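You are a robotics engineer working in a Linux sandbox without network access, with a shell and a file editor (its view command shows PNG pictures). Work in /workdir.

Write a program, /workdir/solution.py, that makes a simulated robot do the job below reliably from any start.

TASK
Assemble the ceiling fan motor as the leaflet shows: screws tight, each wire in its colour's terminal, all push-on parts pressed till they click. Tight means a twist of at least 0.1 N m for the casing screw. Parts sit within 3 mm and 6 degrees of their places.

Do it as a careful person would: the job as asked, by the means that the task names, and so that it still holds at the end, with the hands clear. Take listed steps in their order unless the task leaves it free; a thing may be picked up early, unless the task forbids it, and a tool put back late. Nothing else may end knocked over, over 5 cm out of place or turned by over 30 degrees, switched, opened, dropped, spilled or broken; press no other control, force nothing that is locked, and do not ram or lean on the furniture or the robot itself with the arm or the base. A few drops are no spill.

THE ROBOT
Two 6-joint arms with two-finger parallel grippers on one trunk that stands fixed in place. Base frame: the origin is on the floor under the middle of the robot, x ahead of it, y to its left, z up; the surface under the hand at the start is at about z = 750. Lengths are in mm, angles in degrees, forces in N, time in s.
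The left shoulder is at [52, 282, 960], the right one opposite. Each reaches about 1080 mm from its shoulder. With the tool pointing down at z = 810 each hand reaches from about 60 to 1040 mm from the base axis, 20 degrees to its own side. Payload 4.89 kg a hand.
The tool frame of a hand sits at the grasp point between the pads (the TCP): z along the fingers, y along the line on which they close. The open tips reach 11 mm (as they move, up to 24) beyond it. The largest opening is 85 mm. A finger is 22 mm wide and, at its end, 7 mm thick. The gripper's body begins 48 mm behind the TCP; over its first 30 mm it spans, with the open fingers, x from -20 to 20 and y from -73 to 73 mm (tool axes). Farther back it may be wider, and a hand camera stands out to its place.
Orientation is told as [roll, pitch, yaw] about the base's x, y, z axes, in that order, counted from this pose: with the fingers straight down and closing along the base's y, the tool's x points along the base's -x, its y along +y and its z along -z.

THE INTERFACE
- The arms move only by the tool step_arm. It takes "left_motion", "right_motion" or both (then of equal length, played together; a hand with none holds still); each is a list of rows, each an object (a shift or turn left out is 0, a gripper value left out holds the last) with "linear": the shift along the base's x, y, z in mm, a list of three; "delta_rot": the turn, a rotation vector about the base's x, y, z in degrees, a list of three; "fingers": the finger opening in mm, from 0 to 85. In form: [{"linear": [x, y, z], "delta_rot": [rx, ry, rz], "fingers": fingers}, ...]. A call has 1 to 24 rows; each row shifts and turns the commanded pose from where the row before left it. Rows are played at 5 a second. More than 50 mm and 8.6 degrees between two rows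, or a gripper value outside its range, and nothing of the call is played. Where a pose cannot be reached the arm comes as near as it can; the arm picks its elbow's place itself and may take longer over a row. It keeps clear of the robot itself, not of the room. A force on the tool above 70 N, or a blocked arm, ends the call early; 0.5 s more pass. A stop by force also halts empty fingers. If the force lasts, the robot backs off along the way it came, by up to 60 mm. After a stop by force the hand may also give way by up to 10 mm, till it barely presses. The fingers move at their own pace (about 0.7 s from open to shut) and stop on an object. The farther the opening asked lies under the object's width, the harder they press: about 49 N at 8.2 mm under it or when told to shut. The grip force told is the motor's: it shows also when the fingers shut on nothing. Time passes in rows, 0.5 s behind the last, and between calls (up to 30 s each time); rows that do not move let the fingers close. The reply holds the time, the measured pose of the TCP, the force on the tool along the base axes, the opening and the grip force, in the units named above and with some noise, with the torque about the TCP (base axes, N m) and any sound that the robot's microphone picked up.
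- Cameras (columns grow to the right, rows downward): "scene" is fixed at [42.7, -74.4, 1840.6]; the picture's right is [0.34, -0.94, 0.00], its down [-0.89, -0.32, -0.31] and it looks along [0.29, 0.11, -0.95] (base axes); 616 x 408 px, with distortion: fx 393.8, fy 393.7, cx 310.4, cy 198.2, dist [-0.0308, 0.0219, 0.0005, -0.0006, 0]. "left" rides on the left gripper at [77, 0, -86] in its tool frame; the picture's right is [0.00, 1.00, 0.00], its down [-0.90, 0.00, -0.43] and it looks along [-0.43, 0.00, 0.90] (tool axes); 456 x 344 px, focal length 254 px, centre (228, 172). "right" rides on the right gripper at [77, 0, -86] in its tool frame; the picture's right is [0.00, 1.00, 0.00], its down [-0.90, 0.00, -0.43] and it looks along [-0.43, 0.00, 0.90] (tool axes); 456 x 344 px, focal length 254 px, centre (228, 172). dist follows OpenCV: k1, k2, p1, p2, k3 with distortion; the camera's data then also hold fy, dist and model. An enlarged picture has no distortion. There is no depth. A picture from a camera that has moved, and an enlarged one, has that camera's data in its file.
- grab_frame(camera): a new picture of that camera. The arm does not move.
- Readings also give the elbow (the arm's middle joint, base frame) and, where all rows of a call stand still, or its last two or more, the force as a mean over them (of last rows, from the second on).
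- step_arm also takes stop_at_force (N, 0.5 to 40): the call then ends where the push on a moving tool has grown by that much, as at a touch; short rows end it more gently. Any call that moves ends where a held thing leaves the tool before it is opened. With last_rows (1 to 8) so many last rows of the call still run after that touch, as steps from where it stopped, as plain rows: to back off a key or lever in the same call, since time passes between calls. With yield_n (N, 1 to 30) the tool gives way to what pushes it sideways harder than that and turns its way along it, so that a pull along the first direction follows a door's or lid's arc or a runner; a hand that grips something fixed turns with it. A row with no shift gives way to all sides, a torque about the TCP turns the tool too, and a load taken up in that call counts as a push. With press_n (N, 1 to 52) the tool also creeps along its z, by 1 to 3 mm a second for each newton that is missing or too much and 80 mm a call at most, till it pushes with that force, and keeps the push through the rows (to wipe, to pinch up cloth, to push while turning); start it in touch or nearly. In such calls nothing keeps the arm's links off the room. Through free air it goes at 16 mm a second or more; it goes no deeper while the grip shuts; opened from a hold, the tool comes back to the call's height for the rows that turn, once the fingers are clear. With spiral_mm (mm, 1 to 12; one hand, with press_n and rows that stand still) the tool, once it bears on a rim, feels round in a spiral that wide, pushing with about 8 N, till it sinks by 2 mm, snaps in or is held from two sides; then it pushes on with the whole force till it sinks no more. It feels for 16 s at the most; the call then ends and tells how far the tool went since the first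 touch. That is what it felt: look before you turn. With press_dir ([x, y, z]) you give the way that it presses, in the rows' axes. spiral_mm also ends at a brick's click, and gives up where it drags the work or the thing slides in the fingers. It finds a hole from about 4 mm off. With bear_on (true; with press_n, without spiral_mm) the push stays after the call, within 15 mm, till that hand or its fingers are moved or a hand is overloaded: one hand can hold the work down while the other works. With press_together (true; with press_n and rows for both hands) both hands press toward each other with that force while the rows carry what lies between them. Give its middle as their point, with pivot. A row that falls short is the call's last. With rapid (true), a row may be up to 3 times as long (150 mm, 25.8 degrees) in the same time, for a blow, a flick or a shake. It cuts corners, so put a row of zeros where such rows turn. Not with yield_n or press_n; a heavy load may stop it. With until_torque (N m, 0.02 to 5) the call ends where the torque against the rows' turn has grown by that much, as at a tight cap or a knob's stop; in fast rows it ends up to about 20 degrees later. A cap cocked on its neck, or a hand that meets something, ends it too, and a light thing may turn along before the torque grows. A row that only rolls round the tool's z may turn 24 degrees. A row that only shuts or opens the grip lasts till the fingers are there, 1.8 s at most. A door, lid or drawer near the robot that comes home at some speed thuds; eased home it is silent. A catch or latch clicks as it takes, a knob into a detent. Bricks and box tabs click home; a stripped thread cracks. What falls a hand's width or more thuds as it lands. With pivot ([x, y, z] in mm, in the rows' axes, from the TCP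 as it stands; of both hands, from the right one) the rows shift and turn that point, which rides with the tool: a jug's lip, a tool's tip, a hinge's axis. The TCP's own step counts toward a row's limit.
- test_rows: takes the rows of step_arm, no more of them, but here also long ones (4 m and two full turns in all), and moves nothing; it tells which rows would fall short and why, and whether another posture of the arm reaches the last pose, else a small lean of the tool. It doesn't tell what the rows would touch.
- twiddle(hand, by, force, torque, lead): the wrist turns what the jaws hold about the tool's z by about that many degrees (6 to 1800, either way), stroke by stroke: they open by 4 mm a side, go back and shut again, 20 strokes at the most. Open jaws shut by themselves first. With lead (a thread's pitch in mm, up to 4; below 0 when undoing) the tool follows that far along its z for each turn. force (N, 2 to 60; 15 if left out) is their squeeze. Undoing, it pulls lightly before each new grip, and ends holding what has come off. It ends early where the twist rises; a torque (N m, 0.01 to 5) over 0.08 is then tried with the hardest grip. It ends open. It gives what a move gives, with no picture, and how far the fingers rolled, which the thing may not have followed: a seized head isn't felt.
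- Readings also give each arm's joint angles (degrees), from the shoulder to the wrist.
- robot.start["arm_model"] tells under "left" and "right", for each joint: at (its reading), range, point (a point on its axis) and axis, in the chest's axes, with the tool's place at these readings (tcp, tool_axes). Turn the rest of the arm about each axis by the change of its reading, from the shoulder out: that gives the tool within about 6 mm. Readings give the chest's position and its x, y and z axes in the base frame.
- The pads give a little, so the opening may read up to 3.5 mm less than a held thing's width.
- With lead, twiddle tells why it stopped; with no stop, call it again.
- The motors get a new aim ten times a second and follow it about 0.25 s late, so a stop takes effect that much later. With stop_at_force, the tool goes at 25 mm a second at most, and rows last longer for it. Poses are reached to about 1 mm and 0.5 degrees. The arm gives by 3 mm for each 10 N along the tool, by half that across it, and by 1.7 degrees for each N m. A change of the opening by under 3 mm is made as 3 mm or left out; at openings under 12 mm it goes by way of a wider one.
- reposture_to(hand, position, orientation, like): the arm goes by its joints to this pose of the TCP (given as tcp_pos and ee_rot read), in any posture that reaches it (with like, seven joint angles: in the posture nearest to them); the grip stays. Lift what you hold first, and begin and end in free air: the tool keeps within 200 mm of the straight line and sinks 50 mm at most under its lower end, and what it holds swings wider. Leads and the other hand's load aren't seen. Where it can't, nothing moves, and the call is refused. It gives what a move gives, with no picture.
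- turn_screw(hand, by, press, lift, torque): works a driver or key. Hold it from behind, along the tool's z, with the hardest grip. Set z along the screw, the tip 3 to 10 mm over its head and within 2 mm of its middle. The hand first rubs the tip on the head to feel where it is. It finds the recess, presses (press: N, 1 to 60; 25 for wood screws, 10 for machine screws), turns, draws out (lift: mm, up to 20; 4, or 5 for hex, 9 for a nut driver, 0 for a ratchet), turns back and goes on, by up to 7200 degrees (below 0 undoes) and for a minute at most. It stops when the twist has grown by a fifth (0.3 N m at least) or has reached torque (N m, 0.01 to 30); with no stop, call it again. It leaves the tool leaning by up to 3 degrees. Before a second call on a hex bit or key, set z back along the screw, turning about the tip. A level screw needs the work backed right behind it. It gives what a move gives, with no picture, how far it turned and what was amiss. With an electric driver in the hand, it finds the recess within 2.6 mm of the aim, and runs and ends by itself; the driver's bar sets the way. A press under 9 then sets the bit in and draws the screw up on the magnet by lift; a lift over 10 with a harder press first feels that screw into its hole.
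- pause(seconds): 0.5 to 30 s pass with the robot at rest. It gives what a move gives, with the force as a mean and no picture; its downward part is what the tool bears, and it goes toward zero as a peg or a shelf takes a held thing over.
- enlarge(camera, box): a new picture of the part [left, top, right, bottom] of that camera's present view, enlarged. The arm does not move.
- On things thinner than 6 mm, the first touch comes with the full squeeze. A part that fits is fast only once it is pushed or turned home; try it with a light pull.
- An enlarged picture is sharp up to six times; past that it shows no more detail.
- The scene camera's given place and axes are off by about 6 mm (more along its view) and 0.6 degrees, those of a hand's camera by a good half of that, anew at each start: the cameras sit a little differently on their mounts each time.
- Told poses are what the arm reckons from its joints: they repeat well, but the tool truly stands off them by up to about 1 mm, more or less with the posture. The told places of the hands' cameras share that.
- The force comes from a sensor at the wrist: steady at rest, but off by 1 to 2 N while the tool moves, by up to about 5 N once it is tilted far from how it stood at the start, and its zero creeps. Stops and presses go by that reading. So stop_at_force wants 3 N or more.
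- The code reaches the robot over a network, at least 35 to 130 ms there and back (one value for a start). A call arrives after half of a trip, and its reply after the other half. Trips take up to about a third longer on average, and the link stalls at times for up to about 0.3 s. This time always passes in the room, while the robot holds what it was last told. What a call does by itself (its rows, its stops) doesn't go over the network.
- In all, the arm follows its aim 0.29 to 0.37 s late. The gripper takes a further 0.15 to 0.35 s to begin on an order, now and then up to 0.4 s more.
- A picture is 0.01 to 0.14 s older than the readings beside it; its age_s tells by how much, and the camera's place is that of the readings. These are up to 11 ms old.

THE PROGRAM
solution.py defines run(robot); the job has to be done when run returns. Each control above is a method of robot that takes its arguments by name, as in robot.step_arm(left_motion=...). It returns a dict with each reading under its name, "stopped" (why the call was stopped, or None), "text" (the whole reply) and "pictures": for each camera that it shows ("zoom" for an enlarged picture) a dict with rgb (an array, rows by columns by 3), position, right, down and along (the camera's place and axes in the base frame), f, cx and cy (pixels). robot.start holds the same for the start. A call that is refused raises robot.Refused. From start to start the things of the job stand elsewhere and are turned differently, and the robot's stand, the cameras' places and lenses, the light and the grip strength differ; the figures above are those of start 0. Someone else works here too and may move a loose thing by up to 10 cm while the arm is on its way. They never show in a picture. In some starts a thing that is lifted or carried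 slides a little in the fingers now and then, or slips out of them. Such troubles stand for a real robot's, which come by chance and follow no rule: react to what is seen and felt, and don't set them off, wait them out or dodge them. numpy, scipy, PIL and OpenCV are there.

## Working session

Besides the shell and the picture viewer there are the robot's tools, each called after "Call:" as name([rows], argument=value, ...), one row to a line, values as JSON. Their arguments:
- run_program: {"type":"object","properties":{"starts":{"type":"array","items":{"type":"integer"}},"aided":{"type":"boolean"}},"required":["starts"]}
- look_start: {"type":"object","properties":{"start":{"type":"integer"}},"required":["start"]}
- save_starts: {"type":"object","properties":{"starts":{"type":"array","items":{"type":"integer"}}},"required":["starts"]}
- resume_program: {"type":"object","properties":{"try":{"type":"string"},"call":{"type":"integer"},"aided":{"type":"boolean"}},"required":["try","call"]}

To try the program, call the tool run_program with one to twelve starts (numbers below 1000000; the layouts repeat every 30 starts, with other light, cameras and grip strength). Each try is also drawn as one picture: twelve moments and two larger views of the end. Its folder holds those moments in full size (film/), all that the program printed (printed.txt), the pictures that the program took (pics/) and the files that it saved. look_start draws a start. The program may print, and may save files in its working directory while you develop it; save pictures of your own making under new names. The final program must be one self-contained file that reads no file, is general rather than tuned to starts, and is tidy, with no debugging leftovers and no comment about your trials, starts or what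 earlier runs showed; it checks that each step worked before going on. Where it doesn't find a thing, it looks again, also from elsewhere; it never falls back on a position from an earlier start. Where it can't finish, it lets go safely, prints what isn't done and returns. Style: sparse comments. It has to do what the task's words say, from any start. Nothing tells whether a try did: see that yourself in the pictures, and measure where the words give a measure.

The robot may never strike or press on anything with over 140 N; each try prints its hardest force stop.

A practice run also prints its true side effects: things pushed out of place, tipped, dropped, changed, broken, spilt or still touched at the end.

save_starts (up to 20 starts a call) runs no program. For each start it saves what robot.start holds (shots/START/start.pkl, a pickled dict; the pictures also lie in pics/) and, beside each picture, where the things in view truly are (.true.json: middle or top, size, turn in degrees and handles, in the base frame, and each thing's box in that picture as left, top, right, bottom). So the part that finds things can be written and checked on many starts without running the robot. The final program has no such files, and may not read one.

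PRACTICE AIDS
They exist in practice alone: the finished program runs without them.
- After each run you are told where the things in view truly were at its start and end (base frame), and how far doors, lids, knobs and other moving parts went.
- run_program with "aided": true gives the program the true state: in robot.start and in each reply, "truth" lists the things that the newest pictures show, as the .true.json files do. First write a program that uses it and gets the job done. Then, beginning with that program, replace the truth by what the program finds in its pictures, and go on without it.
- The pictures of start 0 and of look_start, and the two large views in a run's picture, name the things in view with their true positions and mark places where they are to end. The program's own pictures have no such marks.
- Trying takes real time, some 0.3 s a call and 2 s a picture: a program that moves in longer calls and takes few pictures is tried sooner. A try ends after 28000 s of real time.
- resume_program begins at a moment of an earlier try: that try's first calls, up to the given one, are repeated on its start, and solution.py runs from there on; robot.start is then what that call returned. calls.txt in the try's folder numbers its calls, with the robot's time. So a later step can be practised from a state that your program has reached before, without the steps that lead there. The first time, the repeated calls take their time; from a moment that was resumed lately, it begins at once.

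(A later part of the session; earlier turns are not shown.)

```bash
cd /workdir && cat dev/core.py dev/parts.py dev/arm.py
```

```text
import re
from dataclasses import dataclass, replace
from typing import Callable

import cv2
import numpy as np
from scipy.optimize import least_squares
from scipy.spatial.transform import Rotation

UP = np.array([0.0, 0.0, 1.0])
DOWNWARD = np.diag([-1.0, 1.0, -1.0])

# Bounds on the logarithms of red over green, blue over green, and brightness against the picture's.
COLOURS = {
    "red": ((0.35, 9), (-0.35, 9), (-9, 9)),
    "blue": ((-9, 0), (0.24, 9), (-9, 9)),
    "brass": ((-0.2, 0.4), (-9, -0.12), (-9, 9)),
    "copper": ((0.3, 9), (-9, -0.25), (-9, 9)),
    "grey": ((-0.15, 0.13), (-0.18, 0.2), (-1.0, 9)),
    "black": ((-0.25, 0.25), (-0.3, 0.25), (-9, -0.4)),
}


def vec(*values):
    return np.array(values, float)


def unit(v):
    return np.asarray(v, float) / np.linalg.norm(v)


def turn(rotvec):
    return Rotation.from_rotvec(np.radians(rotvec)).as_matrix()


def turn_y(deg):
    return turn([0, deg, 0])


def turn_z(deg):
    return turn([0, 0, deg])


def rotvec(matrix):
    return np.degrees(Rotation.from_matrix(matrix).as_rotvec())


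def turn_onto(a, b):
    """The smallest rotation that takes direction a to direction b."""
    axis = np.cross(unit(a), unit(b))
    size = np.linalg.norm(axis)
    return turn(axis / max(size, 1e-9) * np.degrees(np.arctan2(size, unit(a) @ unit(b))))


def wrap(deg, period=360.0):
    return (deg + period / 2) % period - period / 2


def bearing(v):
    return float(np.degrees(np.arctan2(v[1], v[0])))


def heading(deg):
    return vec(np.cos(np.radians(deg)), np.sin(np.radians(deg)), 0)


def flat(v):
    return float(np.hypot(v[0], v[1]))


class View:
    """A picture with its camera; mount is the camera's correction (shift, turn) in its own axes."""

    def __init__(self, picture, mount=np.zeros(6), offset=np.zeros(3)):
        self.rgb = np.asarray(picture["rgb"], np.float32)[..., :3]
        self.told = (np.array(picture["position"], float) + offset,
                     np.array([picture["right"], picture["down"], picture["along"]], float).T)
        self.f = float(picture["f"])
        self.centre = vec(picture["cx"], picture["cy"]) - 0.5
        self.size = vec(self.rgb.shape[1], self.rgb.shape[0])
        self.log = np.log(cv2.GaussianBlur(self.rgb, (0, 0), 0.8) + 12)
        self.eye = self.told[0] + self.told[1] @ mount[:3]
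        self.axes = self.told[1] @ turn(mount[3:])
        self.cache = {}

    def rebase(self, frame):
        self.eye, self.axes = frame.local(self.eye), frame.axes.T @ self.axes
        return self

    def blurred(self, sigma):
        sigma = round(2 * sigma) / 2
        if sigma not in self.cache:
            self.cache[sigma] = cv2.GaussianBlur(self.log, (0, 0), sigma) if sigma > 0.9 else self.log
        return self.cache[sigma]

    def mask(self, colour):
        if colour not in self.cache:
            red, green, blue = np.moveaxis(self.log, 2, 0)
            tones = np.dstack([red - green, blue - green, green - np.percentile(green, 65)])
            low, high = np.array(COLOURS[colour]).T
            self.cache[colour] = np.all((tones > low) & (tones < high), axis=2).astype(np.float32)
        return self.cache[colour]

    def project(self, points):
        local = (np.asarray(points, float) - self.eye) @ self.axes
        return self.f * local[..., :2] / np.maximum(local[..., 2:], 1.0) + self.centre

    def ray(self, pixel):
        return unit(self.axes @ np.append((np.asarray(pixel) - self.centre) / self.f, 1))

    def on_level(self, pixel, z):
        ray = self.ray(pixel)
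        return self.eye + ray * (z - self.eye[2]) / ray[2]

    def scale(self, point):
        return self.f / np.linalg.norm(point - self.eye)

    def inside(self, pixels, margin=2):
        return np.all((pixels >= margin) & (pixels <= self.size - 1 - margin), axis=-1)

    def sample(self, image, pixels):
        grid = np.asarray(pixels, np.float32)
        grid = grid[None] if grid.ndim == 2 else grid
        out = cv2.remap(image, grid[..., 0], grid[..., 1], cv2.INTER_LINEAR, borderMode=cv2.BORDER_REPLICATE)
        return out[0] if np.ndim(pixels) == 2 else out


class Pose:
    def __init__(self, at, axes=np.eye(3)):
        self.at, self.axes = np.array(at, float), np.array(axes, float)

    @property
    def axis(self):
        return self.axes[:, 2]

    @property
    def tilt(self):
        return float(np.degrees(np.arccos(np.clip(self.axes[2, 2], -1, 1))))

    @property
    def yaw(self):
        return bearing((turn_onto(self.axis, UP) @ self.axes)[:, 0])

    def point(self, *local):
        return self.at + self.axes @ vec(*local)

    def local(self, point):
        return self.axes.T @ (point - self.at)

    def edges(self, edges):
        return np.hstack([edges[:, :3] @ self.axes.T + self.at, edges[:, 3:] @ self.axes.T])

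    def shifted(self, shift):
        return Pose(self.at + shift, self.axes)

    def nudged(self, change):
        return Pose(self.at + change[:3], turn(change[3:]) @ self.axes)

    def inverse(self):
        return Pose(-self.axes.T @ self.at, self.axes.T)

    def __matmul__(self, other):
        return Pose(self.point(*other.at), self.axes @ other.axes)


# A shape maps the eye's place to the edges seen from there: rows of point and tangent, in the part's axes.

def rim(radius, z=0.0, count=60, arc=(0, 360), at=(0, 0)):
    a = np.radians(arc[0] + (np.arange(count) + 0.5) * (arc[1] - arc[0]) / count)
    c, s, zero = np.cos(a), np.sin(a), np.zeros(count)
    return np.stack([at[0] + radius * c, at[1] + radius * s, z + zero, -s, c, zero], 1)


def line(a, b, count=12):
    a, b = np.asarray(a, float), np.asarray(b, float)
    t = (np.arange(count)[:, None] + 0.5) / count
    return np.hstack([a + t * (b - a), np.tile(unit(b - a), (count, 1))])


def turned(*corners, step=1.0, bands=()):
    """A solid of revolution from its (radius, z) corners, top first; bands are heights where its colour changes."""
    r, z = np.array([(0, corners[0][1]), *corners, (0, corners[-1][1])], float).T
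    dr, dz = np.diff(r), np.diff(z)
    sharp = np.abs(wrap(np.degrees(np.diff(np.arctan2(dz, dr))))) > 40
    circles = [rim(radius, height, int(np.ceil(6.3 * radius / step))) for radius, height in corners]
    strides = np.geomspace(0.4, 1.5 * (z[0] - z[-1]), 16)[:, None, None]

    def facing(points, i, eye):
        sight = eye - points
        outward = (sight[:, :2] * points[:, :2]).sum(1) / np.linalg.norm(points[:, :2], axis=1)
        return dr[i] * sight[:, 2] - dz[i] * outward > 0

    def shape(eye):
        edges = []
        for i, circle in enumerate(circles):
            above, below = facing(circle[:, :3], i, eye), facing(circle[:, :3], i + 1, eye)
            edges.append(circle[above | below if sharp[i] or z[i + 1] in bands else above ^ below])
        for i in np.flatnonzero(dz):
            cosine = (r[i] + dr[i] / dz[i] * (eye[2] - z[i])) / max(flat(eye), 1e-6)
            for side in (-1, 1) if abs(cosine) < 1 else ():
                spoke = heading(bearing(eye) + side * np.degrees(np.arccos(cosine)))
                ends = [r[k] * spoke + z[k] * UP for k in (i, i + 1)]
                edges.append(line(*ends, int(np.ceil(-dz[i] / step * flat(eye) / np.linalg.norm(eye)))))
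        edges = np.vstack(edges)
        sight = eye - edges[:, :3]
        along = edges[:, :3] + strides * sight / np.linalg.norm(sight, axis=1, keepdims=True)
        buried = np.linalg.norm(along[..., :2], axis=2) < np.interp(-along[..., 2], -z, r, 0, 0) - 0.15
        return edges[~buried.any(0)]

    return shape


def frame(low, high, z):
    corners = [(low[0], low[1], z), (high[0], low[1], z), (high[0], high[1], z), (low[0], high[1], z)]
    return np.vstack([line(a, b, int(flat(np.subtract(b, a)))) for a, b in zip(corners, corners[1:] + corners[:1])])


def fixed(*pieces):
    edges = np.vstack(pieces)
    return lambda eye: edges


def rims(*circles):
    return fixed(*[rim(radius, z) for radius, z in circles])


def joined(*shapes):
    return lambda eye: np.vstack([shape(eye) for shape in shapes])


def thrice(*pieces):
    return fixed(*[Pose(np.zeros(3), turn_z(angle)).edges(np.vstack(pieces)) for angle in (0, 120, 240)])


def trace(view, edges):
    pixels = view.project(edges[:, :3])
    along = view.project(edges[:, :3] + 0.05 * edges[:, 3:]) - pixels
    along /= np.linalg.norm(along, axis=1, keepdims=True) + 1e-12
    return pixels, np.stack([along[:, 1], -along[:, 0]], 1)


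def nearest_edges(view, edges, reach):
    """For each model point, the picture's edge within reach (pixels) across it, and how clear it is."""
    pixels, normals = trace(view, edges)
    offsets = np.arange(-np.ceil(reach) - 1.5, np.ceil(reach) + 1.6, 0.5)
    strip = view.sample(view.log, pixels[:, None] + offsets[None, :, None] * normals[:, None])
    slope = np.linalg.norm(strip[:, 2:] - strip[:, :-2], axis=2)
    offsets = offsets[1:-1]
    peak = (slope[:, 1:-1] >= slope[:, :-2]) & (slope[:, 1:-1] >= slope[:, 2:])
    merit = peak * np.sqrt(slope[:, 1:-1]) * np.exp(-(offsets[1:-1] / reach) ** 2)
    rows, best = np.arange(len(pixels)), merit.argmax(1) + 1
    before, at, after = slope[rows, best - 1], slope[rows, best], slope[rows, best + 1]
    shift = np.clip(0.25 * (after - before) / np.maximum(2 * at - before - after, 1e-6), -0.5, 0.5)
    weight = at ** 2 / (at ** 2 + 0.03 ** 2) * (merit.max(1) > 0) * view.inside(pixels)
    return pixels + (offsets[best] + shift)[:, None] * normals, normals, weight


def fit_pose(shape, guess, views, spread, reaches, start=np.zeros(6)):
    """Moves the shape onto the views' edges; spread is the trust in the guess (mm, degrees, base axes).
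    Returns the pose and, for the worst view, the share of the shape's edges that were met."""
    change, spread = np.array(start), np.asarray(spread, float)
    for reach in reaches:
        pose = guess.nudged(change)
        seen = []
        for view in views:
            edges, scale = shape(pose.local(view.eye)), view.scale(pose.at)
            window = max(2.0, reach * scale)
            seen.append((view, edges, scale, window, *nearest_edges(view, pose.edges(edges), window)))

        def misses(trial):
            moved = guess.nudged(trial)
            return [((view.project(edges[:, :3] @ moved.axes.T + moved.at) - at) * normal).sum(1) / (0.3 * window)
                    for view, edges, _, window, at, normal, _ in seen]

        clarity = np.concatenate([entry[-1] for entry in seen])
        for _ in range(4):
            miss = np.concatenate(misses(change))
            slopes = np.stack([(np.concatenate(misses(change + 0.01 * e)) - miss) / 0.01 for e in np.eye(6)], 1)
            weighted = slopes.T * (0.25 * clarity / (1 + miss ** 2))
            change -= np.linalg.solve(weighted @ slopes + np.diag(spread ** -2), weighted @ miss + change / spread ** 2)
    shares = [np.mean(weight * (np.abs(miss) * 0.3 * window < max(0.9, 0.3 * scale)))
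              for miss, (_, _, scale, window, _, _, weight) in zip(misses(change), seen)]
    return guess.nudged(change), float(min(shares))


def edge_field(log, faint=0.04, pool=0.0):
    """The edges' doubled direction as two pictures, about 1 long where an edge is clear."""
    gx, gy = [cv2.Sobel(log, cv2.CV_32F, dx, 1 - dx, scale=0.125) for dx in (1, 0)]
    xx, yy, xy = [cv2.GaussianBlur(w.sum(2), (0, 0), pool) if pool else w.sum(2) for w in (gx * gx, gy * gy, gx * gy)]
    return [wave / (xx + yy + np.float32(faint ** 2)) for wave in (xx - yy, 2 * xy)]


def likely_changes(shape, guess, view, spread, blur, count=12000):
    """The few changes of the pose, out of many scattered by spread, that suit the view's edges best."""
    edges = guess.edges(shape(guess.local(view.eye)))
    edges = edges[np.linspace(0, len(edges) - 1, 120).astype(int)]
    angle = 2 * np.arctan2(*trace(view, edges)[1].T[::-1])
    draws = np.random.default_rng(0).standard_t(4, (count, 6))
    changes = draws * spread
    turns = Rotation.from_rotvec(changes[:, 3:], degrees=True).as_matrix()
    pixels = view.project((edges[:, :3] - guess.at) @ turns.transpose(0, 2, 1) + guess.at + changes[:, None, :3])
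    cosine, sine = [view.sample(wave, pixels) for wave in edge_field(view.blurred(blur * view.scale(guess.at)))]
    score = (cosine * np.cos(angle) + sine * np.sin(angle)).mean(1) - 0.01 * np.log1p(draws ** 2).sum(1)
    best = []
    for i in np.argsort(-score)[:600]:
        if all(np.abs(pixels[i] - pixels[k]).mean() > 0.6 * blur * view.scale(guess.at) for k in best):
            best.append(i)
    return changes[best[:12]]


class Sheet:
    """A view redrawn on the xy plane of a pose, half (mm) to each side, for matching a part by edge direction."""

    def __init__(self, view, part, plane, half, grain):
        self.view, self.part, self.plane, self.grain = view, part, plane, grain
        self.middle = int(np.ceil((half + 1.2 * part.extent) / grain))
        pixels, scale = self.grid(1), view.scale(plane.at)
        valid = view.inside(pixels, 3)
        self.field = [wave * valid for wave in edge_field(view.sample(view.blurred(0.5 * grain * scale), pixels))]
        self.coloured = view.sample(view.mask(part.colour), pixels) * valid if part.colour else None
        self.distance = grain * np.hypot(*(np.indices(valid.shape) - self.middle))
        self.ripples = None
        if part.texture and scale > 4:
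            detail = view.sample(view.log - view.blurred(0.3 * scale), self.grid(3))
            self.ripples = [wave[::3, ::3] * valid for wave in edge_field(detail, 0.008, 1.5 / grain)]

    def grid(self, fine):
        x, y = np.meshgrid(*[np.arange(-self.middle * fine, self.middle * fine + 1) * self.grain / fine] * 2)
        return self.view.project(self.plane.at + np.dstack([x, y]) @ self.plane.axes[:, :2].T)

    def spot(self, row, column):
        return self.plane.point((column - self.middle) * self.grain, (row - self.middle) * self.grain, 0)

    def cast(self, points):
        eye, local = self.plane.local(self.view.eye), (points - self.plane.at) @ self.plane.axes
        return (eye[:2] + (local[:, :2] - eye[:2]) * eye[2] / (eye[2] - local[:, 2:])) / self.grain

    @staticmethod
    def gather(image, cells, weights):
        size = int(np.abs(cells).max()) + 2
        stencil = np.zeros((2 * size + 1, 2 * size + 1), np.float32)
        low, part = np.floor(cells).astype(int) + size, cells - np.floor(cells)
        for dx, dy in ((0, 0), (0, 1), (1, 0), (1, 1)):
            share = np.abs(1 - dx - part[:, 0]) * np.abs(1 - dy - part[:, 1]) / len(cells)
            np.add.at(stencil, (low[:, 1] + dy, low[:, 0] + dx), share * weights)
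        return cv2.filter2D(image, -1, stencil, borderType=cv2.BORDER_CONSTANT)

    def agreement(self, field, edges):
        cells = self.cast(edges[:, :3])
        along = self.cast(edges[:, :3] + 0.05 * edges[:, 3:]) - cells
        angle = 2 * np.arctan2(along[:, 1], along[:, 0])
        return -self.gather(field[0], cells, np.cos(angle)) - self.gather(field[1], cells, np.sin(angle))
< truncated lines 353-478 >
...),),
                 width=7.3, depth=49, waist=(-24, 7.3))
    for colour in TERMINAL_AT}
CAP = Part("rubber cap", turned((10, 0), (11.95, -2.2), (12, -17)), 12, foot=17,
           colour="black", flesh=rim(10, -3, 12), rests=((90, 12),), width=24, depth=7, waist=(-21, 24), squeeze=3.5)
DRIVER = Part(
    "screwdriver", turned((6, 102), (12.2, 98.5), (15.6, 92), (15.8, 89), (15.8, 44), (14, 34), (12.2, 24.5), (12.6, 10),
                          (12.1, 3), (7, 0), (3, 0), (3, -86.5), (3, -98), (0.7, -102), step=2, bands=(89, 24.5, -86.5)),
    16, top=102, foot=102, colour="red", flesh=line([0, 0, 4], [0, 0, 20], 6), rests=((85.5, 11),), width=31.5,
    depth=48, waist=(16, 24.8))

# The most distinctive first: each one found rules out its place for the rest.
PARTS = [BLUE_BEARING, RED_BEARING, HOLDER, UPPER_CASING, STATOR, DRIVER, ROTOR, COLLAR, CAPACITOR, CAP, SPACER,
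         *WIRES.values(), SCREW]


def postures(part):
    return ((0, part.foot), *part.rests)


def outline(part, pose):
    """Upright cylinders that hold the part: top middle and radius."""
    if part is STATOR:
        return [(pose.point(0, 0, 8), 63), (pose.point(0, 0, 50), 10), (pose.point(0, 0, part.top), 10)]
    if part is UPPER_CASING:
        return [(pose.at, 102), (pose.point(0, 0, 27), 79), (pose.point(0, 0, part.top), 22)]
    if part is HOLDER:
        return [(pose.at, 13), (pose.point(*CUP_AT), 17), *[(pose.point(*at), 10) for at in TERMINAL_AT.values()]]
    if pose.tilt < 20:
        return [(pose.point(0, 0, part.top), part.radius)]
    heights = np.linspace(-part.foot, part.top, int((part.top + part.foot) / max(part.radius, 6)) + 2)
    sizes = np.where((heights < -5) & (part is DRIVER), 5, part.radius)
    inward = np.clip(heights, 0.5 * sizes - part.foot, part.top - 0.5 * sizes)
    return [(pose.point(0, 0, z) + size * UP, size) for z, size in zip(inward, sizes)]


def open_ground(view, board, cylinders):
    """Where the view shows the table or the board rather than one of the cylinders."""
    def paint(points, value):
        cv2.fillConvexPoly(mask, cv2.convexHull(np.clip(view.project(points), -5e3, 5e3).astype(np.int32)), value)

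    mask = np.zeros(view.rgb.shape[:2], np.float32)
    below = board.local(view.eye)
    paint([board.point(np.clip(below[0] + x, TABLE_FRONT + 4, 260), np.clip(below[1] + y, -580, 580), -TABLE_DROP)
           for x in (-300, 300) for y in (-400, 400)], 1.0)
    for top, radius in cylinders:
        if flat(top - view.eye) < 500:
            paint(np.vstack([rim(radius + 2, z, 16, at=top)[:, :3] for z in (board.at[2], top[2])]), 0.0)
    return mask


def spot(part, views, board, cylinders):
    """Places in far views that look like the part, the likeliest first."""
    grain = max(0.9, part.extent / 30)
    knots = []
    for view in views:
        scale = view.f / (view.eye[2] - board.at[2])
        window = (int(2 * min(part.extent, 3 * part.radius) * scale) + 1,) * 2
        ground = open_ground(view, board, cylinders)
        a, b = [wave * ground for wave in edge_field(view.blurred(0.5 * grain * scale))]
        roundness = cv2.blur(np.hypot(a, b), window) - np.hypot(cv2.blur(a, window), cv2.blur(b, window))
        interest = roundness * np.minimum(cv2.blur(view.mask(part.colour) * ground, window), 0.15) * ground
        for _ in range(12):
            _, value, _, pixel = cv2.minMaxLoc(interest)
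            cv2.circle(interest, pixel, int(0.7 * window[0]), 0.0, -1)
            knots.append((value, view, pixel))
    found = []
    for value, view, pixel in sorted(knots, key=lambda knot: -knot[0])[:36 if part.colour == "grey" else 12]:
        for tilt, height in postures(part) if value > 0 else ():
            guess = Pose(view.on_level(pixel, board.at[2] + height), turn_y(tilt))
            found.append(search(part, guess, view, 0.8 * part.extent + 3, grain, turns=part.turns(tilt, grain)))
    places = []
    for pose, score in sorted(found, key=lambda entry: -entry[1]):
        if score > 0.2 and board.local(pose.at)[0] > TABLE_FRONT + 2 and all(flat(pose.at - other.at) > 0.7 * part.extent + 8 for other, _ in places):
            places.append((pose, score))
    return places


def crossing(part, guess, views, radius):
    """Where the lines of sight to the part meet, and how well it matched in the worst view."""
    normal, moment, scores = np.zeros((3, 3)), np.zeros(3), []
    for view in views:
        seen, score = search(part, guess, view, radius, part.grain, normal=unit(view.eye - guess.at) if part is BIT else UP)
        sight = unit(seen.at - view.eye)
        across = np.eye(3) - np.outer(sight, sight)
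        normal, moment, scores = normal + across, moment + across @ view.eye, scores + [score]
    return np.linalg.solve(normal + 1e-3 * np.eye(3), moment + 1e-3 * guess.at), min(scores)


def pin_down(part, guess, views, radius=5.0, play=2.0):
    """The part's pose from two views and a guess that is good to radius (mm) and play (degrees); and the fit's quality."""
    spin = play if part.period or guess.tilt > 5 else 0.01
    start = Pose(crossing(part, guess, views, radius)[0], guess.axes)
    return fit_pose(part.shape, start, views, (2, 2, 3, play, play, spin), part.reaches(2.0, 1.2, 0.7, 0.5))


def weakest_side(part, pose, view):
    """How well the picture's edges run with the part's, in the direction where they do so least."""
    pixels, normals = trace(view, pose.edges(part.shape(pose.local(view.eye))))
    angle = 2 * np.arctan2(normals[:, 1], normals[:, 0])
    cosine, sine = [view.sample(wave, pixels) for wave in edge_field(view.blurred(0.5 * part.grain * view.scale(pose.at)))]
    weights = np.maximum(np.cos(angle - np.radians(np.arange(0, 360, 45))[:, None]), 0)
    weights = weights[weights.mean(1) > 0.1]
    return (weights @ (cosine * np.cos(angle) + sine * np.sin(angle)) / weights.sum(1)).min()


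def likeness(part, pose, views, share):
    """A fit's merit: its edges' direction and place, and the colour in the view with the least glare."""
    if part.extent < 1.8 * part.radius:
        direction = np.mean([weakest_side(part, pose, view) for view in views])
    else:
        direction = np.mean([search(replace(part, colour=None), pose, view, 0, part.grain)[1] for view in views])
    cover = max(view.sample(view.mask(part.colour), view.project(pose.edges(part.flesh)[:, :3])).mean()
                for view in views) if part.colour else 1
    return float((direction + share) / 2 * min(1, 0.2 + 1.6 * cover))


def identify(part, views, near, level, radius, slopes=()):
    """The part's pose in two close views, and how well it matches. It may lie any way on about that level,
    or be tipped by one of the slopes (rotations)."""
    grain = 0.35 + part.extent / 70
    sight = unit(near - views[0].eye)
    level_guesses, tipped_guesses = [], []
    for tilt, height in postures(part):
        plane = Pose(near + sight * (level + height - near[2]) / sight[2])
        sheets = [Sheet(view, part, plane, radius + 6, grain) for view in views]
        for slope in (None, *slopes) if not tilt else (None,):
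            for angle in np.arange(0, 120, 1.5) if part.period == 120 else part.turns(tilt, grain):
                axes = turn_z(angle) @ turn_y(tilt)
                pose = Pose(plane.at, axes if slope is None else slope @ axes)
                hits = [sheet.best(pose, radius + 6 * i) for i, sheet in enumerate(sheets)]
                (level_guesses if slope is None else tipped_guesses).append((hits[0][1] + hits[1][1], hits[0][0]))
    fits = []
    for guesses in (level_guesses, tipped_guesses):
        for _, pose in sorted(guesses, key=lambda guess: -guess[0])[:6]:
            for reach in (12, 2):
                pose, share = pin_down(part, pose, views, reach, 8 if pose.tilt > 5 else 2)
            fits.append((pose, likeness(part, pose, views, share) - 0.03 * (guesses is tipped_guesses)))
    return max(fits, key=lambda fit: fit[1])


CAMERA_AT = vec(77, 0, -86)
CAMERA_LEAN = 25.55
CAMERA_AXES = np.array([[0, 1, 0], turn_y(-CAMERA_LEAN) @ [-1, 0, 0], turn_y(-CAMERA_LEAN) @ [0, 0, 1]]).T


class Trouble(Exception):
    """A step did not work out and may be tried again."""


class Miss(Trouble):
    """A trouble that leaves the held thing well in the hand."""


class Stuck(Exception):
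    """The job cannot go on."""


def tool(yaw=0.0, lean=0.0):
    """Tool axes; with lean > 0 the fingers point forward (along yaw) and the camera's side is low."""
    return turn_z(yaw) @ turn_y(-lean) @ DOWNWARD


def swing_and_yaw(axes):
    swing = turn_onto(-UP, axes[:, 2])
    return rotvec(swing), bearing(-(swing.T @ axes)[:, 0])


def between(a, b, t):
    """A tool pose on the way from a to b; the wrist unwinds rather than taking the short way round."""
    (swing0, yaw0), (swing1, yaw1) = swing_and_yaw(a.axes), swing_and_yaw(b.axes)
    return Pose(a.at + t * (b.at - a.at), turn(swing0 + t * (swing1 - swing0)) @ tool(yaw0 + t * (yaw1 - yaw0)))


def stages(a, b, pace):
    """Tool poses after a up to b, at most pace (mm) and one row's turn apart."""
    marks = [between(a, b, t).axes for t in np.linspace(0, 1, 5)]
    angle = 4 * max(np.linalg.norm(rotvec(q @ p.T)) for p, q in zip(marks, marks[1:]))
    count = int(np.ceil(max(np.linalg.norm(b.at - a.at) / pace, angle / 8.0) - 1e-3))
    return [between(a, b, (i + 1) / count) for i in range(count)]


def rows_through(poses, fingers=None):
    rows = [{} if a is b else {"linear": (b.at - a.at).tolist(), "delta_rot": rotvec(b.axes @ a.axes.T).tolist()}
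            for a, b in zip(poses, poses[1:])]
    if fingers is not None:
        rows[0]["fingers"] = float(fingers)
    return rows


def tip_reach(opening):
    """How far the finger tips reach beyond the TCP."""
    return float(np.interp(opening, [0, 10, 22, 32, 42, 60, 72, 85], [24.1, 24.4, 24.1, 23.4, 22.4, 19.1, 15.8, 11]))


class Link:
    """The robot and its latest reply."""

    def __init__(self, robot):
        self.robot, self.reply = robot, robot.start
        self.clicks = 0

    def call(self, name, **arguments):
        self.reply = getattr(self.robot, name)(**arguments)
        self.clicks += bool(re.search("heard:.*(snap|click)", self.reply["text"]))
        return self.reply


class Arm:
    def __init__(self, link, side):
        self.link, self.side = link, side
        self.sign = 1 if side == "left" else -1
        self.base = vec(60, 420 * self.sign, 0)
        self.mount, self.offset = np.zeros(6), np.zeros(3)
        self.load, self.held_width = None, 0.0

    def reading(self, name):
        return self.link.reply[f"{self.side}_{name}"]

    @property
    def pose(self):
        turned = Rotation.from_euler("xyz", self.reading("ee_rot"), degrees=True).as_matrix()
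        return Pose(self.reading("tcp_pos") + self.offset, turned @ DOWNWARD)

    @property
    def yaw(self):
        return swing_and_yaw(self.pose.axes)[1]

    @property
    def opening(self):
        return float(self.reading("opening"))

    @property
    def wrist(self):
        return float(self.reading("joint angles")[-1])

    @property
    def twist(self):
        return float(self.reading("ft_torque")[2])

    @property
    def bearing_down(self):
        return float(self.reading("force")[2])

    @property
    def gripping(self):
        return self.reading("gripper_force") > 2 and self.opening > max(1.0, 0.4 * self.held_width)

    @property
    def carried(self):
        return self.pose @ self.load.pose

    @property
    def holds_by_top(self):
        return self.load.pose.axis[2] < -0.7

    def cramped_at(self, point):
        """Whether the point lies close before the other arm's shoulder."""
        return point[0] < 330 and point[1] * self.sign < -100

    def play(self, rows, **options):
        return self.link.call("step_arm", **{f"{self.side}_motion": rows}, **options)

    def move(self, *goals, pace=45.0, fingers=None, rest=0, **options):
        """Moves through the goals; tells whether no call was stopped."""
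        poses = [self.pose]
        for goal in goals:
            poses += stages(poses[-1], goal, pace)
        rows = rows_through(poses + poses[-1:] * max(rest, len(poses) == 1), fingers)
        return not any(self.play(rows[i:i + 24], **options)["stopped"] for i in range(0, len(rows), 24))

    def shift(self, by, **options):
        return self.move(self.pose.shifted(by), **options)

    def settle(self, goal):
        for _ in range(2):
            if np.linalg.norm(self.pose.at - goal.at) > 0.45 or np.linalg.norm(rotvec(goal.axes @ self.pose.axes.T)) > 0.3:
                self.move(goal, pace=15, rest=1)

    def reaches(self, goals, fingers=None):
        poses = [self.pose]
        for goal in goals:
            poses += [between(poses[-1], goal, 0.5), goal]
        return "short" not in self.link.robot.test_rows(**{f"{self.side}_motion": rows_through(poses, fingers)})["text"]

    def roll(self, degrees, about=(0, 0, 0), pace=23.0, **options):
        """Turns the tool round its own z, through the point about (tool axes), counter-clockwise seen from above."""
        count = max(1, int(np.ceil(abs(degrees) / pace)))
        rows = [{"delta_rot": (-degrees / count * self.pose.axis).tolist()} for _ in range(count)]
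        if np.any(about):
            options["pivot"] = (self.pose.axes @ vec(*about[:2], 0)).tolist()
        return self.play(rows + [{}] * 2, **options)

    def grip(self, opening):
        self.play([{"fingers": float(opening)}])

    def touch(self, goal, force=5.0, pace=2.0):
        """Moves toward the goal until something is felt; tells whether it was."""
        return not self.move(goal, pace=pace, stop_at_force=force)

    def press(self, force, rows=4, **options):
        return self.play([{}] * rows, press_n=force, **options)

    def picture(self):
        return View(self.link.robot.grab_frame(camera=self.side)["pictures"][self.side], self.mount, self.offset)

    def enlarged(self, middle, half_height):
        half = vec(456 / 344, 1) * np.clip(half_height, 24, 171)
        middle = np.clip(middle, half, vec(456, 344) - half)
        box = [float(v) for v in (*(middle - half), *(middle + half))]
        return View(self.link.robot.enlarge(camera=self.side, box=box)["pictures"]["zoom"], self.mount, self.offset)

    def close_up(self, point, height):
        """An enlarged picture that covers height (mm) around the point."""
        local = turn(self.mount[3:]).T @ (CAMERA_AXES.T @ (self.pose.local(point) - CAMERA_AT) - self.mount[:3])
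        distance = np.linalg.norm(local)
        return self.enlarged(vec(228, 172) + 253.5 * local[:2] / local[2], 127 * height * distance ** 0.5 / local[2] ** 1.5)


def viewpoint(point, distance, yaw=0.0, lean=0.0, slant=CAMERA_LEAN):
    """The tool pose that shows the point from that distance, slant degrees off the tool's axis."""
    axes = tool(yaw, lean)
    return Pose(point - axes @ (CAMERA_AT + distance * turn_y(-slant) @ UP), axes)
```

```bash
cd /workdir && sed -n 350,380p dev/core.py; sed -n 1,105p dev/parts.py; cat dev/setup.py
```

```text
        along = self.cast(edges[:, :3] + 0.05 * edges[:, 3:]) - cells
        angle = 2 * np.arctan2(along[:, 1], along[:, 0])
        return -self.gather(field[0], cells, np.cos(angle)) - self.gather(field[1], cells, np.sin(angle))

    def match(self, pose):
        """For each cell, how well the part fits when the pose is shifted from the plane's origin to that cell."""
        eye = pose.local(self.view.eye)
        score = self.agreement(self.field, pose.edges(self.part.shape(eye)))
        if self.ripples:
            share = 0.4 * np.clip(2 * flat(eye) / np.linalg.norm(eye) - 0.8, 0, 1)
            score += share * self.agreement(self.ripples, pose.edges(self.part.texture(eye)))
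        if self.coloured is not None:
            cover = self.gather(self.coloured, self.cast(pose.edges(self.part.flesh)[:, :3]), 1.0)
            score *= np.clip(0.2 + 1.3 * cover, 0, 1)
        return score

    def best(self, pose, radius):
        score = np.where(self.distance <= radius, self.match(pose), -1)
        return Pose(self.spot(*np.unravel_index(score.argmax(), score.shape)), pose.axes), float(score.max())


def search(part, guess, view, radius, grain, depths=(0.0,), turns=(0.0,), normal=UP):
    """The best match of the part within radius of the guess, trying shifts along the line of sight and turns."""
    sight = unit(guess.at - view.eye)
    hits = []
    for depth in depths:
        plane = Pose(guess.at + depth * sight, turn_onto(UP, normal))
        sheet = Sheet(view, part, plane, radius, grain)
        hits += [sheet.best(Pose(plane.at, turn(angle * normal) @ guess.axes), radius) for angle in turns]
    return max(hits, key=lambda hit: hit[1])


@dataclass(eq=False)
class Part:
    """A thing's looks and measures in its own axes: z up as it is fitted, from -foot to top."""

    name: str
    shape: Callable
    radius: float
    top: float = 0.0
    foot: float = 0.0
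    colour: str = None
    flesh: np.ndarray = None  # points that show the colour
    texture: Callable = None  # a shape of edges whose direction alone is sure
    period: float = 0.0  # the turn after which it looks the same; 0 if it is round
    rests: tuple = ()  # the ways it may lie: tilt, and height of its origin
    width: float = 0.0  # between the pads
    depth: float = 0.0  # of the finger tips below its top
    aside: float = 0.0  # of its axis from the pads' middle, along the tool's x
    waist: tuple = ()  # where along it the pads go when it lies, and its width there
    squeeze: float = 99.0  # how far under its width the fingers are sent

    @property
    def extent(self):
        return max(self.radius, self.top, self.foot)

    @property
    def grain(self):
        return 0.3 + self.extent / 110

    def reaches(self, *sizes):
        return np.array(sizes) * (0.6 + self.extent / 70)

    def turns(self, tilt, grain):
        lever = self.radius if self.period else max(self.top, self.foot, self.radius) * np.sin(np.radians(tilt))
        period = self.period if self.period and not tilt else 360
        return np.linspace(0, period, max(1, int(np.radians(period) * lever / (2.6 * grain))), endpoint=False)


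TABLE_DROP, TABLE_FRONT = 12.0, -235.0
BOLT_CIRCLE = 87.0
CUP_AT = vec(0, 34, 0)
TERMINAL_AT = {"red": vec(-16, -30, 0), "blue": vec(0, -30, 0), "black": vec(16, -30, 0)}
SLOTS = thrice(rim(3.7, 0, 12, (0, 180), (BOLT_CIRCLE, 2.5)), rim(3.7, 0, 12, (180, 360), (BOLT_CIRCLE, -2.5)))
SHAFT = turned((6.35, 97.8), (7.95, 95.8), (7.95, 3.3), (12.25, 3.3), (12.25, 0), step=2)


def thread(eye):
    return np.vstack([rim(2.85, z, 3, (bearing(eye) - 45, bearing(eye) + 45)) for z in range(-9, 4)])


def round_shaft(part):
    """The part without the edges that the shaft hides."""
    def shape(eye):
        edges, toward = part.shape(eye), heading(bearing(eye))
        return edges[(edges[:, :3] @ toward > 0) | (np.abs(edges[:, :3] @ np.cross(UP, toward)) > 9)]

    return replace(part, shape=shape)


SHAFT_TOP = Part("shaft", turned((6.35, 0), (7.95, -2), (7.95, -14), step=0.7), 8, foot=14)
SCREW_HOLE = Part("screw hole", rims((2.65, 0)), 2.7)
SCREW_HEAD = Part("screw head", turned((3.6, 0), (5.46, -1.8), (5.46, -5), step=0.4), 5.5, foot=5)
BIT = Part("bit", turned((3, 15.5), (3, 4), (0.7, 0), step=0.5), 3, top=15.5, colour="black", flesh=line([0, 0, 3], [0, 0, 13]))
SEAT = Part("bearing seat", rims((19.0, 0), (17.1, 0)), 19)
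CASING_RIM = Part(
    "casing rim", joined(rims((95.65, 19)), thrice(rim(7, 19, 20, at=(BOLT_CIRCLE, 0)), rim(2.65, 19, 12, at=(BOLT_CIRCLE, 0)))),
    96, top=19, foot=11, period=120)
LOWER_CASING = replace(CASING_RIM, name="lower casing", shape=joined(CASING_RIM.shape, SEAT.shape, rims((75.2, 3), (64.6, -1))))
RED_BEARING = Part("red bearing", rims((15.55, 0), (13.47, 0), (8.68, 0), (6.6, 0), (5.9, -0.75)), 16, foot=10,
                   colour="red", flesh=rim(11, 0, 12), width=32, depth=5)
BLUE_BEARING = Part("blue bearing", rims((17.05, 0), (15, 0), (11.07, 0), (9, 0), (8.3, -0.8)), 17.5, foot=11,
                    colour="blue", flesh=rim(13, 0, 12), width=35, depth=5)
ROTOR = Part("rotor", rims((72.15, 0), (64.6, 0), (74.35, -4), (62.4, -3.5)), 74.4, foot=20.5,
             colour="grey", flesh=rim(68.5, 0, 24), width=12.4, depth=16)
STATOR = Part("stator", joined(rims((61.1, 0), (55.9, 1), (44.2, 1), (6.35, 97.8)), SHAFT), 61, top=97.8, foot=23.2,
              colour="copper", flesh=rim(50, 1, 40), rests=((10.5, 21),), width=16, depth=45)
SPACER = Part("spacer", joined(turned((11.4, 8.5), (11.4, -8.5)), lambda eye: rim(9.03, np.sign(eye[2]) * 8.5)), 11.4,
              top=8.5, foot=8.5, colour="brass", flesh=rim(10.2, 7, 12), rests=((90, 11.4),), width=22.8, depth=5,
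              waist=(-10.5, 22.8))
UPPER_CASING = Part(
    "upper casing", joined(rims((101.25, 0), (56.9, 25.9), (21.82, 38.5), (18.13, 39.15), (9.04, 32.3)), SLOTS),
    101.3, top=39.2, foot=4.3, colour="black", flesh=rim(45, 28, 24), period=120, width=43.5, depth=8)
SCREW = Part("screw", turned((3.6, 10.3), (5.46, 8.5), (5.46, 5.3), (2.85, 5.3), (2.85, -9.3), (2, -10.4), step=0.6),
             5.5, top=10.3, foot=10.4, colour="grey", flesh=line([0, 0, -8], [0, 0, 9], 8), rests=((80, 0), (55, 4), (30, 4)),
             texture=thread, width=11, depth=5.5, aside=-4, waist=(-9.5, 5.7))
COLLAR = Part("stop collar", rims((13, -0.6), (8.95, 0), (8.27, -1.2)), 13, foot=10,
              colour="grey", flesh=rim(11, 0, 12), width=25.5, depth=8)
HOLDER = Part(
    "terminal holder", fixed(rim(11.8, 0, 40), rim(8.07, 0, 30), *[rim(r, -0.2, 50, at=CUP_AT) for r in (16.6, 15.1)],
                             *[rim(r, -0.45, int(4 * r), at=at) for at in TERMINAL_AT.values() for r in (6.7, 3.23)],
                             frame((-24, -37), (24, -23), -1.15)),
    51, foot=18, colour="blue", flesh=rim(4.5, 0, 8, at=TERMINAL_AT["blue"]), period=360, width=23.5, depth=13)
CAPACITOR = Part("capacitor", turned((13.55, 23), (13.55, -21.1), (11.45, -23), step=1.5), 13.6, top=23, foot=23,
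                 colour="grey", flesh=line([0, 0, -20], [0, 0, 20], 8), rests=((90, 13.5),), width=27, depth=17,
                 waist=(-9, 27))
WIRES = {
    colour: Part(f"{colour} wire", turned((1.4, 38.7), (1.4, 0), (2.83, 0), (3.6, -0.6), (3.6, -18), step=0.8), 3.6,
                 top=38.7, foot=28, colour=colour, flesh=np.vstack([rim(2.3, z, 4) for z in (-11, -6, -1)]), rests=((90, 3.6),),
                 width=7.3, depth=49, waist=(-24, 7.3))
    for colour in TERMINAL_AT}
CAP = Part("rubber cap", turned((10, 0), (11.95, -2.2), (12, -17)), 12, foot=17,
           colour="black", flesh=rim(10, -3, 12), rests=((90, 12),), width=24, depth=7, waist=(-21, 24), squeeze=3.5)
DRIVER = Part(
    "screwdriver", turned((6, 102), (12.2, 98.5), (15.6, 92), (15.8, 89), (15.8, 44), (14, 34), (12.2, 24.5), (12.6, 10),


def find_casing(arm):
    """Roughly where the bearing seat of the lower casing is."""
    for x, y in ((470, 50), (470, 250), (470, -150), (620, 50), (340, 50)):
        arm.move(viewpoint(vec(x, y, 773), 430, lean=-15, slant=15), fingers=85, rest=1)
        seat, score = search(LOWER_CASING, Pose([x, y, 773]), arm.picture(), 260, 2.0, depths=(-30, -15, 0, 15, 30))
        if score > 0.35:
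            return seat.at
    raise Stuck("the lower casing is not to be seen")


def calibrate(arm, seat):
    """Finds the camera's true mount from views of the bearing seat; returns the seat as this arm reckons it."""
    sightings = []

    def sight():
        view = arm.close_up(seat, 70)
        found, _ = search(SEAT, Pose(seat), view, 16, 0.35, depths=np.arange(-12, 13, 3.0))
        found, share = fit_pose(SEAT.shape, found, [view], (3, 3, 6, 0.3, 0.3, 0.3), (0.7, 0.5, 0.4))
        if share > 0.6:
            sightings.append((view.told, (found.at - view.eye) @ view.axes))

    def residuals(x):
        out = [x[3:6] / 3.5, x[6:] / 0.35]
        for (eye, axes), seen in sightings:
            miss = turn(x[6:]).T @ (axes.T @ (x[:3] - eye) - x[3:6]) - seen
            along = miss @ unit(seen)
            out += [(miss - along * unit(seen)) / 0.15, [along / 1.5]]
        return np.concatenate(out)

    for height in (65, 80, 50):
        arm.move(Pose(seat + 200 * UP, tool()), Pose(seat + height * UP, tool()), fingers=85, rest=2)
        sight()
        for degrees in (110, -220):
            arm.roll(degrees)
            sight()
        arm.roll(110)
        for goal in (viewpoint(seat, 190, lean=28), viewpoint(seat, 300, slant=2), viewpoint(seat, 190, lean=-28, slant=5),
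                     Pose(seat + [20, 80 * arm.sign, 80], tool())):
            arm.move(goal, rest=2)
            sight()
        if len(sightings) >= 6:
            solved = least_squares(residuals, np.append(seat, np.zeros(6)), loss="soft_l1", f_scale=1.5, x_scale=1.0)
            if np.percentile(np.abs(solved.fun[6:]), 83) < 3:
                arm.mount = solved.x[3:]
                return solved.x[:3]
    raise Stuck(f"the {arm.side} camera's views of the bearing seat disagree")
```

```bash
cd /workdir && cat dev/bench.py
```

```text
# The job board in its own axes (origin under the casing's middle): its edges and what stands up from it.
BOARD_LOW, BOARD_HIGH = vec(-205, -440), vec(165, 440)
SEAT_HEIGHT = 11.0
WALL_Y = 612.0
NEST = [
    (vec(0, 0, 31), 96),
    *[(106 * heading(angle) + step * heading(angle + 90) + 14 * UP, 9) for angle in (60, 180, 300) for step in (-11, 0, 11)],
]
FIXTURES = NEST + [
    (vec(-110, -205, 14), 25),
    *[(vec(-160, y, 9), 8) for y in (5, 45, 85)],
    *[(vec(-150, y, 14), 8) for y in (150, 275, 345)],
    *[(vec(x, -330, 14), 8) for x in (10, -35, -80)],
    *[(vec(290, y, 255), 70) for y in range(-200, 201, 100)],
]


@dataclass(eq=False)
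class Thing:
    part: Part
    pose: Pose

    @property
    def middle(self):
        return self.pose.point(0, 0, (self.part.top - self.part.foot) / 2)

    def skin(self):
        part = self.part
        rings = [rim(radius, z, int(radius / 3) + 4) for radius in np.arange(part.radius, 0, -25)
                 for z in np.linspace(-part.foot, part.top, int((part.top + part.foot) / 25) + 2)]
        return self.pose.edges(np.vstack(rings))[:, :3]


def dotted(*corners):
    """Points at most 5 mm apart along the line through the corners."""
    corners = np.array(corners, float)
    return np.vstack([np.linspace(a, b, int(np.linalg.norm(b - a) / 5) + 2) for a, b in zip(corners, corners[1:])])


def gripper_skin(opening):
    """Points on the outside of a gripper and its camera, in tool axes."""
    tip, gap = tip_reach(opening), opening / 2
    finger = dotted((11, gap, tip), (11, gap + 7, tip), (11, gap + 9, tip - 18), (11, gap + 15, tip - 37),
                    (20, gap + 28, tip - 52), (20, 73, -48), (20, 0, -48))
    camera = dotted((-40, 25, -70), (100, 25, -68), (100, 25, -110))
    half = np.vstack([finger * [x, 1, 1] for x in np.linspace(-1, 1, 7)] + [camera * [1, y, 1] for y in (0, 0.3, 0.7, 1)])
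    return np.vstack([half, half * [1, -1, 1]])


def behind_fingers(points, opening):
    """Which points (tool axes) the fingers hide from the hand's camera."""
    hidden = np.zeros(len(points), bool)
    for face in (-11, 11):
        share = (CAMERA_AT[0] - face) / np.maximum(CAMERA_AT[0] - points[:, :1], CAMERA_AT[0] - face)
        _, y, z = (CAMERA_AT + share * (points - CAMERA_AT)).T
        back, out = tip_reach(opening) - z, np.abs(y) - opening / 2
        hidden |= (points[:, 0] < 11) & (back > -1) & (out > -0.7) & (out < 9 + back)
    return hidden


def gripped_pose(thing, view, opening, doubt=1.0):
    """A held thing's pose in the tool, where it may have slid or swung between the pads; and the fit's quality."""
    part = thing.part
    pads = Pose((tip_reach(opening) - min(part.depth, 24) / 2) * UP)
    inner = pads.inverse() @ thing.pose

    def shape(eye):
        edges = inner.edges(part.shape(inner.local(eye)))
        points = edges[:, :3] + pads.at
        return edges[~behind_fingers(points, opening) & view.inside(view.project(points))]

    spread = vec(1.0, 0.8, 1.5, 1.5 if part.depth < 10 or part is ROTOR else 0.5, 2.0, 1.5 if part.period else 0.2)
    fits = [fit_pose(shape, pads, [view], 0.5 * doubt * spread, part.reaches(1.2, 0.8, 0.5), start)
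            for start in likely_changes(shape, pads, view, doubt * spread, 0.3 + part.extent / 150)]
    pose, share = max(fits, key=lambda fit: fit[1])
    return pose @ inner, share


def placed(points, pose):
    return points @ pose.axes.T + pose.at


class Bench:
    """What is known to stand on the table."""

    def __init__(self, casing):
        self.board = Pose(casing.at - SEAT_HEIGHT * UP, turn_z(wrap(casing.yaw, 120)))
        self.things = []
        self.littered = []  # where something was laid down and may still lie

    def standing(self, fixtures):
        return [(self.board.point(*top), radius) for top, radius in fixtures]

    def cylinders(self, but=None, fixtures=FIXTURES):
        loose = [piece for thing in self.things if thing is not but for piece in outline(thing.part, thing.pose)]
        return self.standing(fixtures) + loose

    def gaps(self, points, but):
        tops, radii = map(np.array, zip(*self.cylinders(but)))
        return np.linalg.norm(points[:, None, :2] - tops[:, :2], axis=2) - radii, tops[:, 2]

    def off_board(self, points):
        local = placed(np.atleast_2d(points), self.board.inverse())[:, :2]
        return np.maximum(BOARD_LOW - local, local - BOARD_HIGH).max(1)

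    def ground(self, points):
        return self.board.at[2] - TABLE_DROP * (self.off_board(points).min() > 0)

    def supports(self, thing):
        """Whether the thing is about as high as one that lies on the table or the board."""
        return -TABLE_DROP - 5 < thing.middle[2] - self.board.at[2] < thing.part.extent + 12

    def slopes(self, thing):
        """The rotations by which the thing may be tipped over the board's edges near it."""
        local, reach = self.board.local(thing.middle), thing.part.radius + 10
        steepest = np.degrees(np.arctan2(1.5 * TABLE_DROP, thing.part.radius))
        outward = [side * self.board.axes[:, i] for side, edge in ((-1, BOARD_LOW), (1, BOARD_HIGH)) for i in (0, 1)
                   if abs(local[i] - edge[i]) < reach]
        return [turn(angle * np.cross(UP, way)) for way in outward for angle in steepest * np.linspace(0.25, 1.25, 5)]

    def room(self, points, but=None):
        """How far the points are from all else that stands about."""
        gaps, tops = self.gaps(points, but)
        depth = self.board.at[2] - points[:, 2]
        edge = self.off_board(points)[depth > 0].min(initial=99) * (depth.max() < TABLE_DROP)
        return min(np.maximum(gaps, points[:, 2:] - tops).min(), edge)

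    def rise(self, points, margin, unseen):
        """How far the points must rise to pass over everything, and over unseen things that tall."""
        gaps, tops = self.gaps(points, None)
        floor = np.maximum(np.where(gaps < 18, tops, 0).max(1), self.board.at[2] + unseen)
        return max(0.0, (floor + margin - points[:, 2]).max())

    def free_spot(self, side, need=60.0):
        """A bare place on the board that both arms reach."""
        spots = [self.board.point(x, y, 0) for x in range(-100, 101, 20) for y in range(-300, 301, 20)]
        room = self.gaps(np.array(spots), None)[0].min(1)
        for place in self.littered:
            room = np.minimum(room, np.linalg.norm(spots - place, axis=1) - 15)
        wish = self.board.point(50, 210 * side, 0)
        return max(zip(spots, room), key=lambda entry: min(entry[1], need) - 0.03 * flat(entry[0] - wish))[0]

    def clears_wall(self, arm, hand):
        """The wrist stands out to the left of the hand, toward the wall."""
        reach = hand.at - arm.base
        slew = np.radians(bearing(reach)) + np.arcsin(min(1.0, 127 / flat(reach)))
        wrist = -100 * np.sin(slew) + 195 * np.cos(slew) + 45 * abs(np.sin(slew))
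        return self.board.local(hand.at)[1] + max(wrist * (arm.sign > 0), 105) < WALL_Y - 10


AWKWARD = 100.0  # from this cost on, a grasp is taken only if neither arm has a better one
LEANS = (-30, -45)  # close before its own shoulder, an arm reaches the table only with the tool leaning


@dataclass
class Grasp:
    hand: Pose
    width: float
    opening: float
    cost: float = 0.0
    final: bool = True  # whether the thing can be fitted or handed on from this grasp
    grounded: bool = False  # whether the finger tips go down to what the thing lies on
    lean: float = 0.0


def top_grip(thing, axes):
    part = thing.part
    return Pose(thing.pose.point(0, 0, part.top - part.depth + tip_reach(part.width)) - part.aside * axes[:, 0], axes)


def upright_grasps(thing):
    part, pose = thing.part, thing.pose
    if part is HOLDER:
        yaws = wrap(pose.yaw + vec(-90, 90))
    else:
        yaws = np.arange(-165, 166, 15)
    lean = turn_onto(UP, pose.axis) if pose.tilt > 3 else np.eye(3)
    for yaw in yaws:
        for side in (-1, 1) if part is ROTOR else (0,):
            hand = top_grip(thing, lean @ tool(yaw)).shifted(side * 68.6 * heading(yaw + 90))
            swing = 200 * abs(lean[:, 2] @ heading(yaw))  # a leaning thing swings unless the pads close along its lean
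            for play in (14, 8):
                yield Grasp(hand, part.width, part.width + play, 14 - play + swing)


def low_grasps(thing, bench, point, forward, width, cost, lean=0):
    """Grasps with the fingers' lowest edge beside the point, just under it or on the ground."""
    for back, play in ((0, 12), (0, 6), (180, 12), (180, 6))[:2 if lean else 4]:
        axes, opening = tool(forward + back, lean), max(width + play, 12.5)
        edge = axes @ vec(11 * np.sign(lean), 0, tip_reach(width))
        skin = placed(gripper_skin(opening), Pose(point - edge, axes))
        ground = bench.ground(skin[skin[:, 2] < skin[:, 2].min() + 1])
        lowest = max(ground + 0.8, point[2] - 7)
        shallow = max(0, lowest + 1.5 - max(point[2], thing.middle[2]))
        if shallow < 3.5:
            yield Grasp(Pose(vec(*point[:2], lowest) - edge, axes), width, opening,
                        cost + 12 - play + 15 * shallow + back * (thing.part is DRIVER),
                        final=not cost, grounded=lowest < ground + 1 and opening < 22, lean=lean)


def waist_grasps(thing, bench):
    """Across a lying thing and clear of its top end."""
    along, width = thing.part.waist
    return low_grasps(thing, bench, thing.pose.point(0, 0, along), bearing(thing.pose.axis), width, 0)


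def rough_grasps(thing, bench):
    """Any grasp that gets the thing into the open."""
    along = bearing(thing.pose.axis)
    for lean in LEANS if thing.pose.tilt < 20 else (0, *LEANS):
        for yaw in [*wrap(along + np.arange(0, 180, 15), 180), bench.board.yaw, bench.board.yaw + 90]:
            width, skew = np.ptp(thing.skin() @ heading(yaw + 90)), np.radians(yaw - along)
            cost = AWKWARD + (8 * abs(np.sin(skew)) + 6 * abs(np.sin(2 * skew))) * np.sin(np.radians(thing.pose.tilt))
            for shift in range(-8, 9, 2) if width < 72 and not (lean and abs(yaw) > 45) else ():
                yield from low_grasps(thing, bench, thing.middle + shift * heading(yaw), yaw, width, cost + abs(shift), lean)


def alike(a, b):
    """Whether two tool poses put the fingers in about the same places."""
    return np.linalg.norm(a.at - b.at) < 6 and np.abs((a.axes * b.axes).sum(0)).min() > np.cos(np.radians(10))


def grasps(thing, bench, failed):
    """The grasps that leave room for the gripper, the best first."""
    part, tilt = thing.part, thing.pose.tilt
    options = [*(upright_grasps(thing) if tilt < (20 if part is SCREW else 45) else ()),
               *(waist_grasps(thing, bench) if tilt > 65 and part.waist else ()),
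               *(rough_grasps(thing, bench) if part is not DRIVER else ())]
    roomy = []
    for grasp in options:
        room, yaw = bench.room(placed(gripper_skin(grasp.opening), grasp.hand), thing), swing_and_yaw(grasp.hand.axes)[1]
        if room > 0.8 and abs(yaw) <= 171:
            risks = (room < 3) + sum(alike(grasp.hand, hand) for hand in failed)
            grasp.cost += 3 * max(0, 9 - room) + abs(yaw) / 30 + 1.3 * AWKWARD * risks
            roomy.append(grasp)
    return sorted(roomy, key=lambda grasp: grasp.cost)
```

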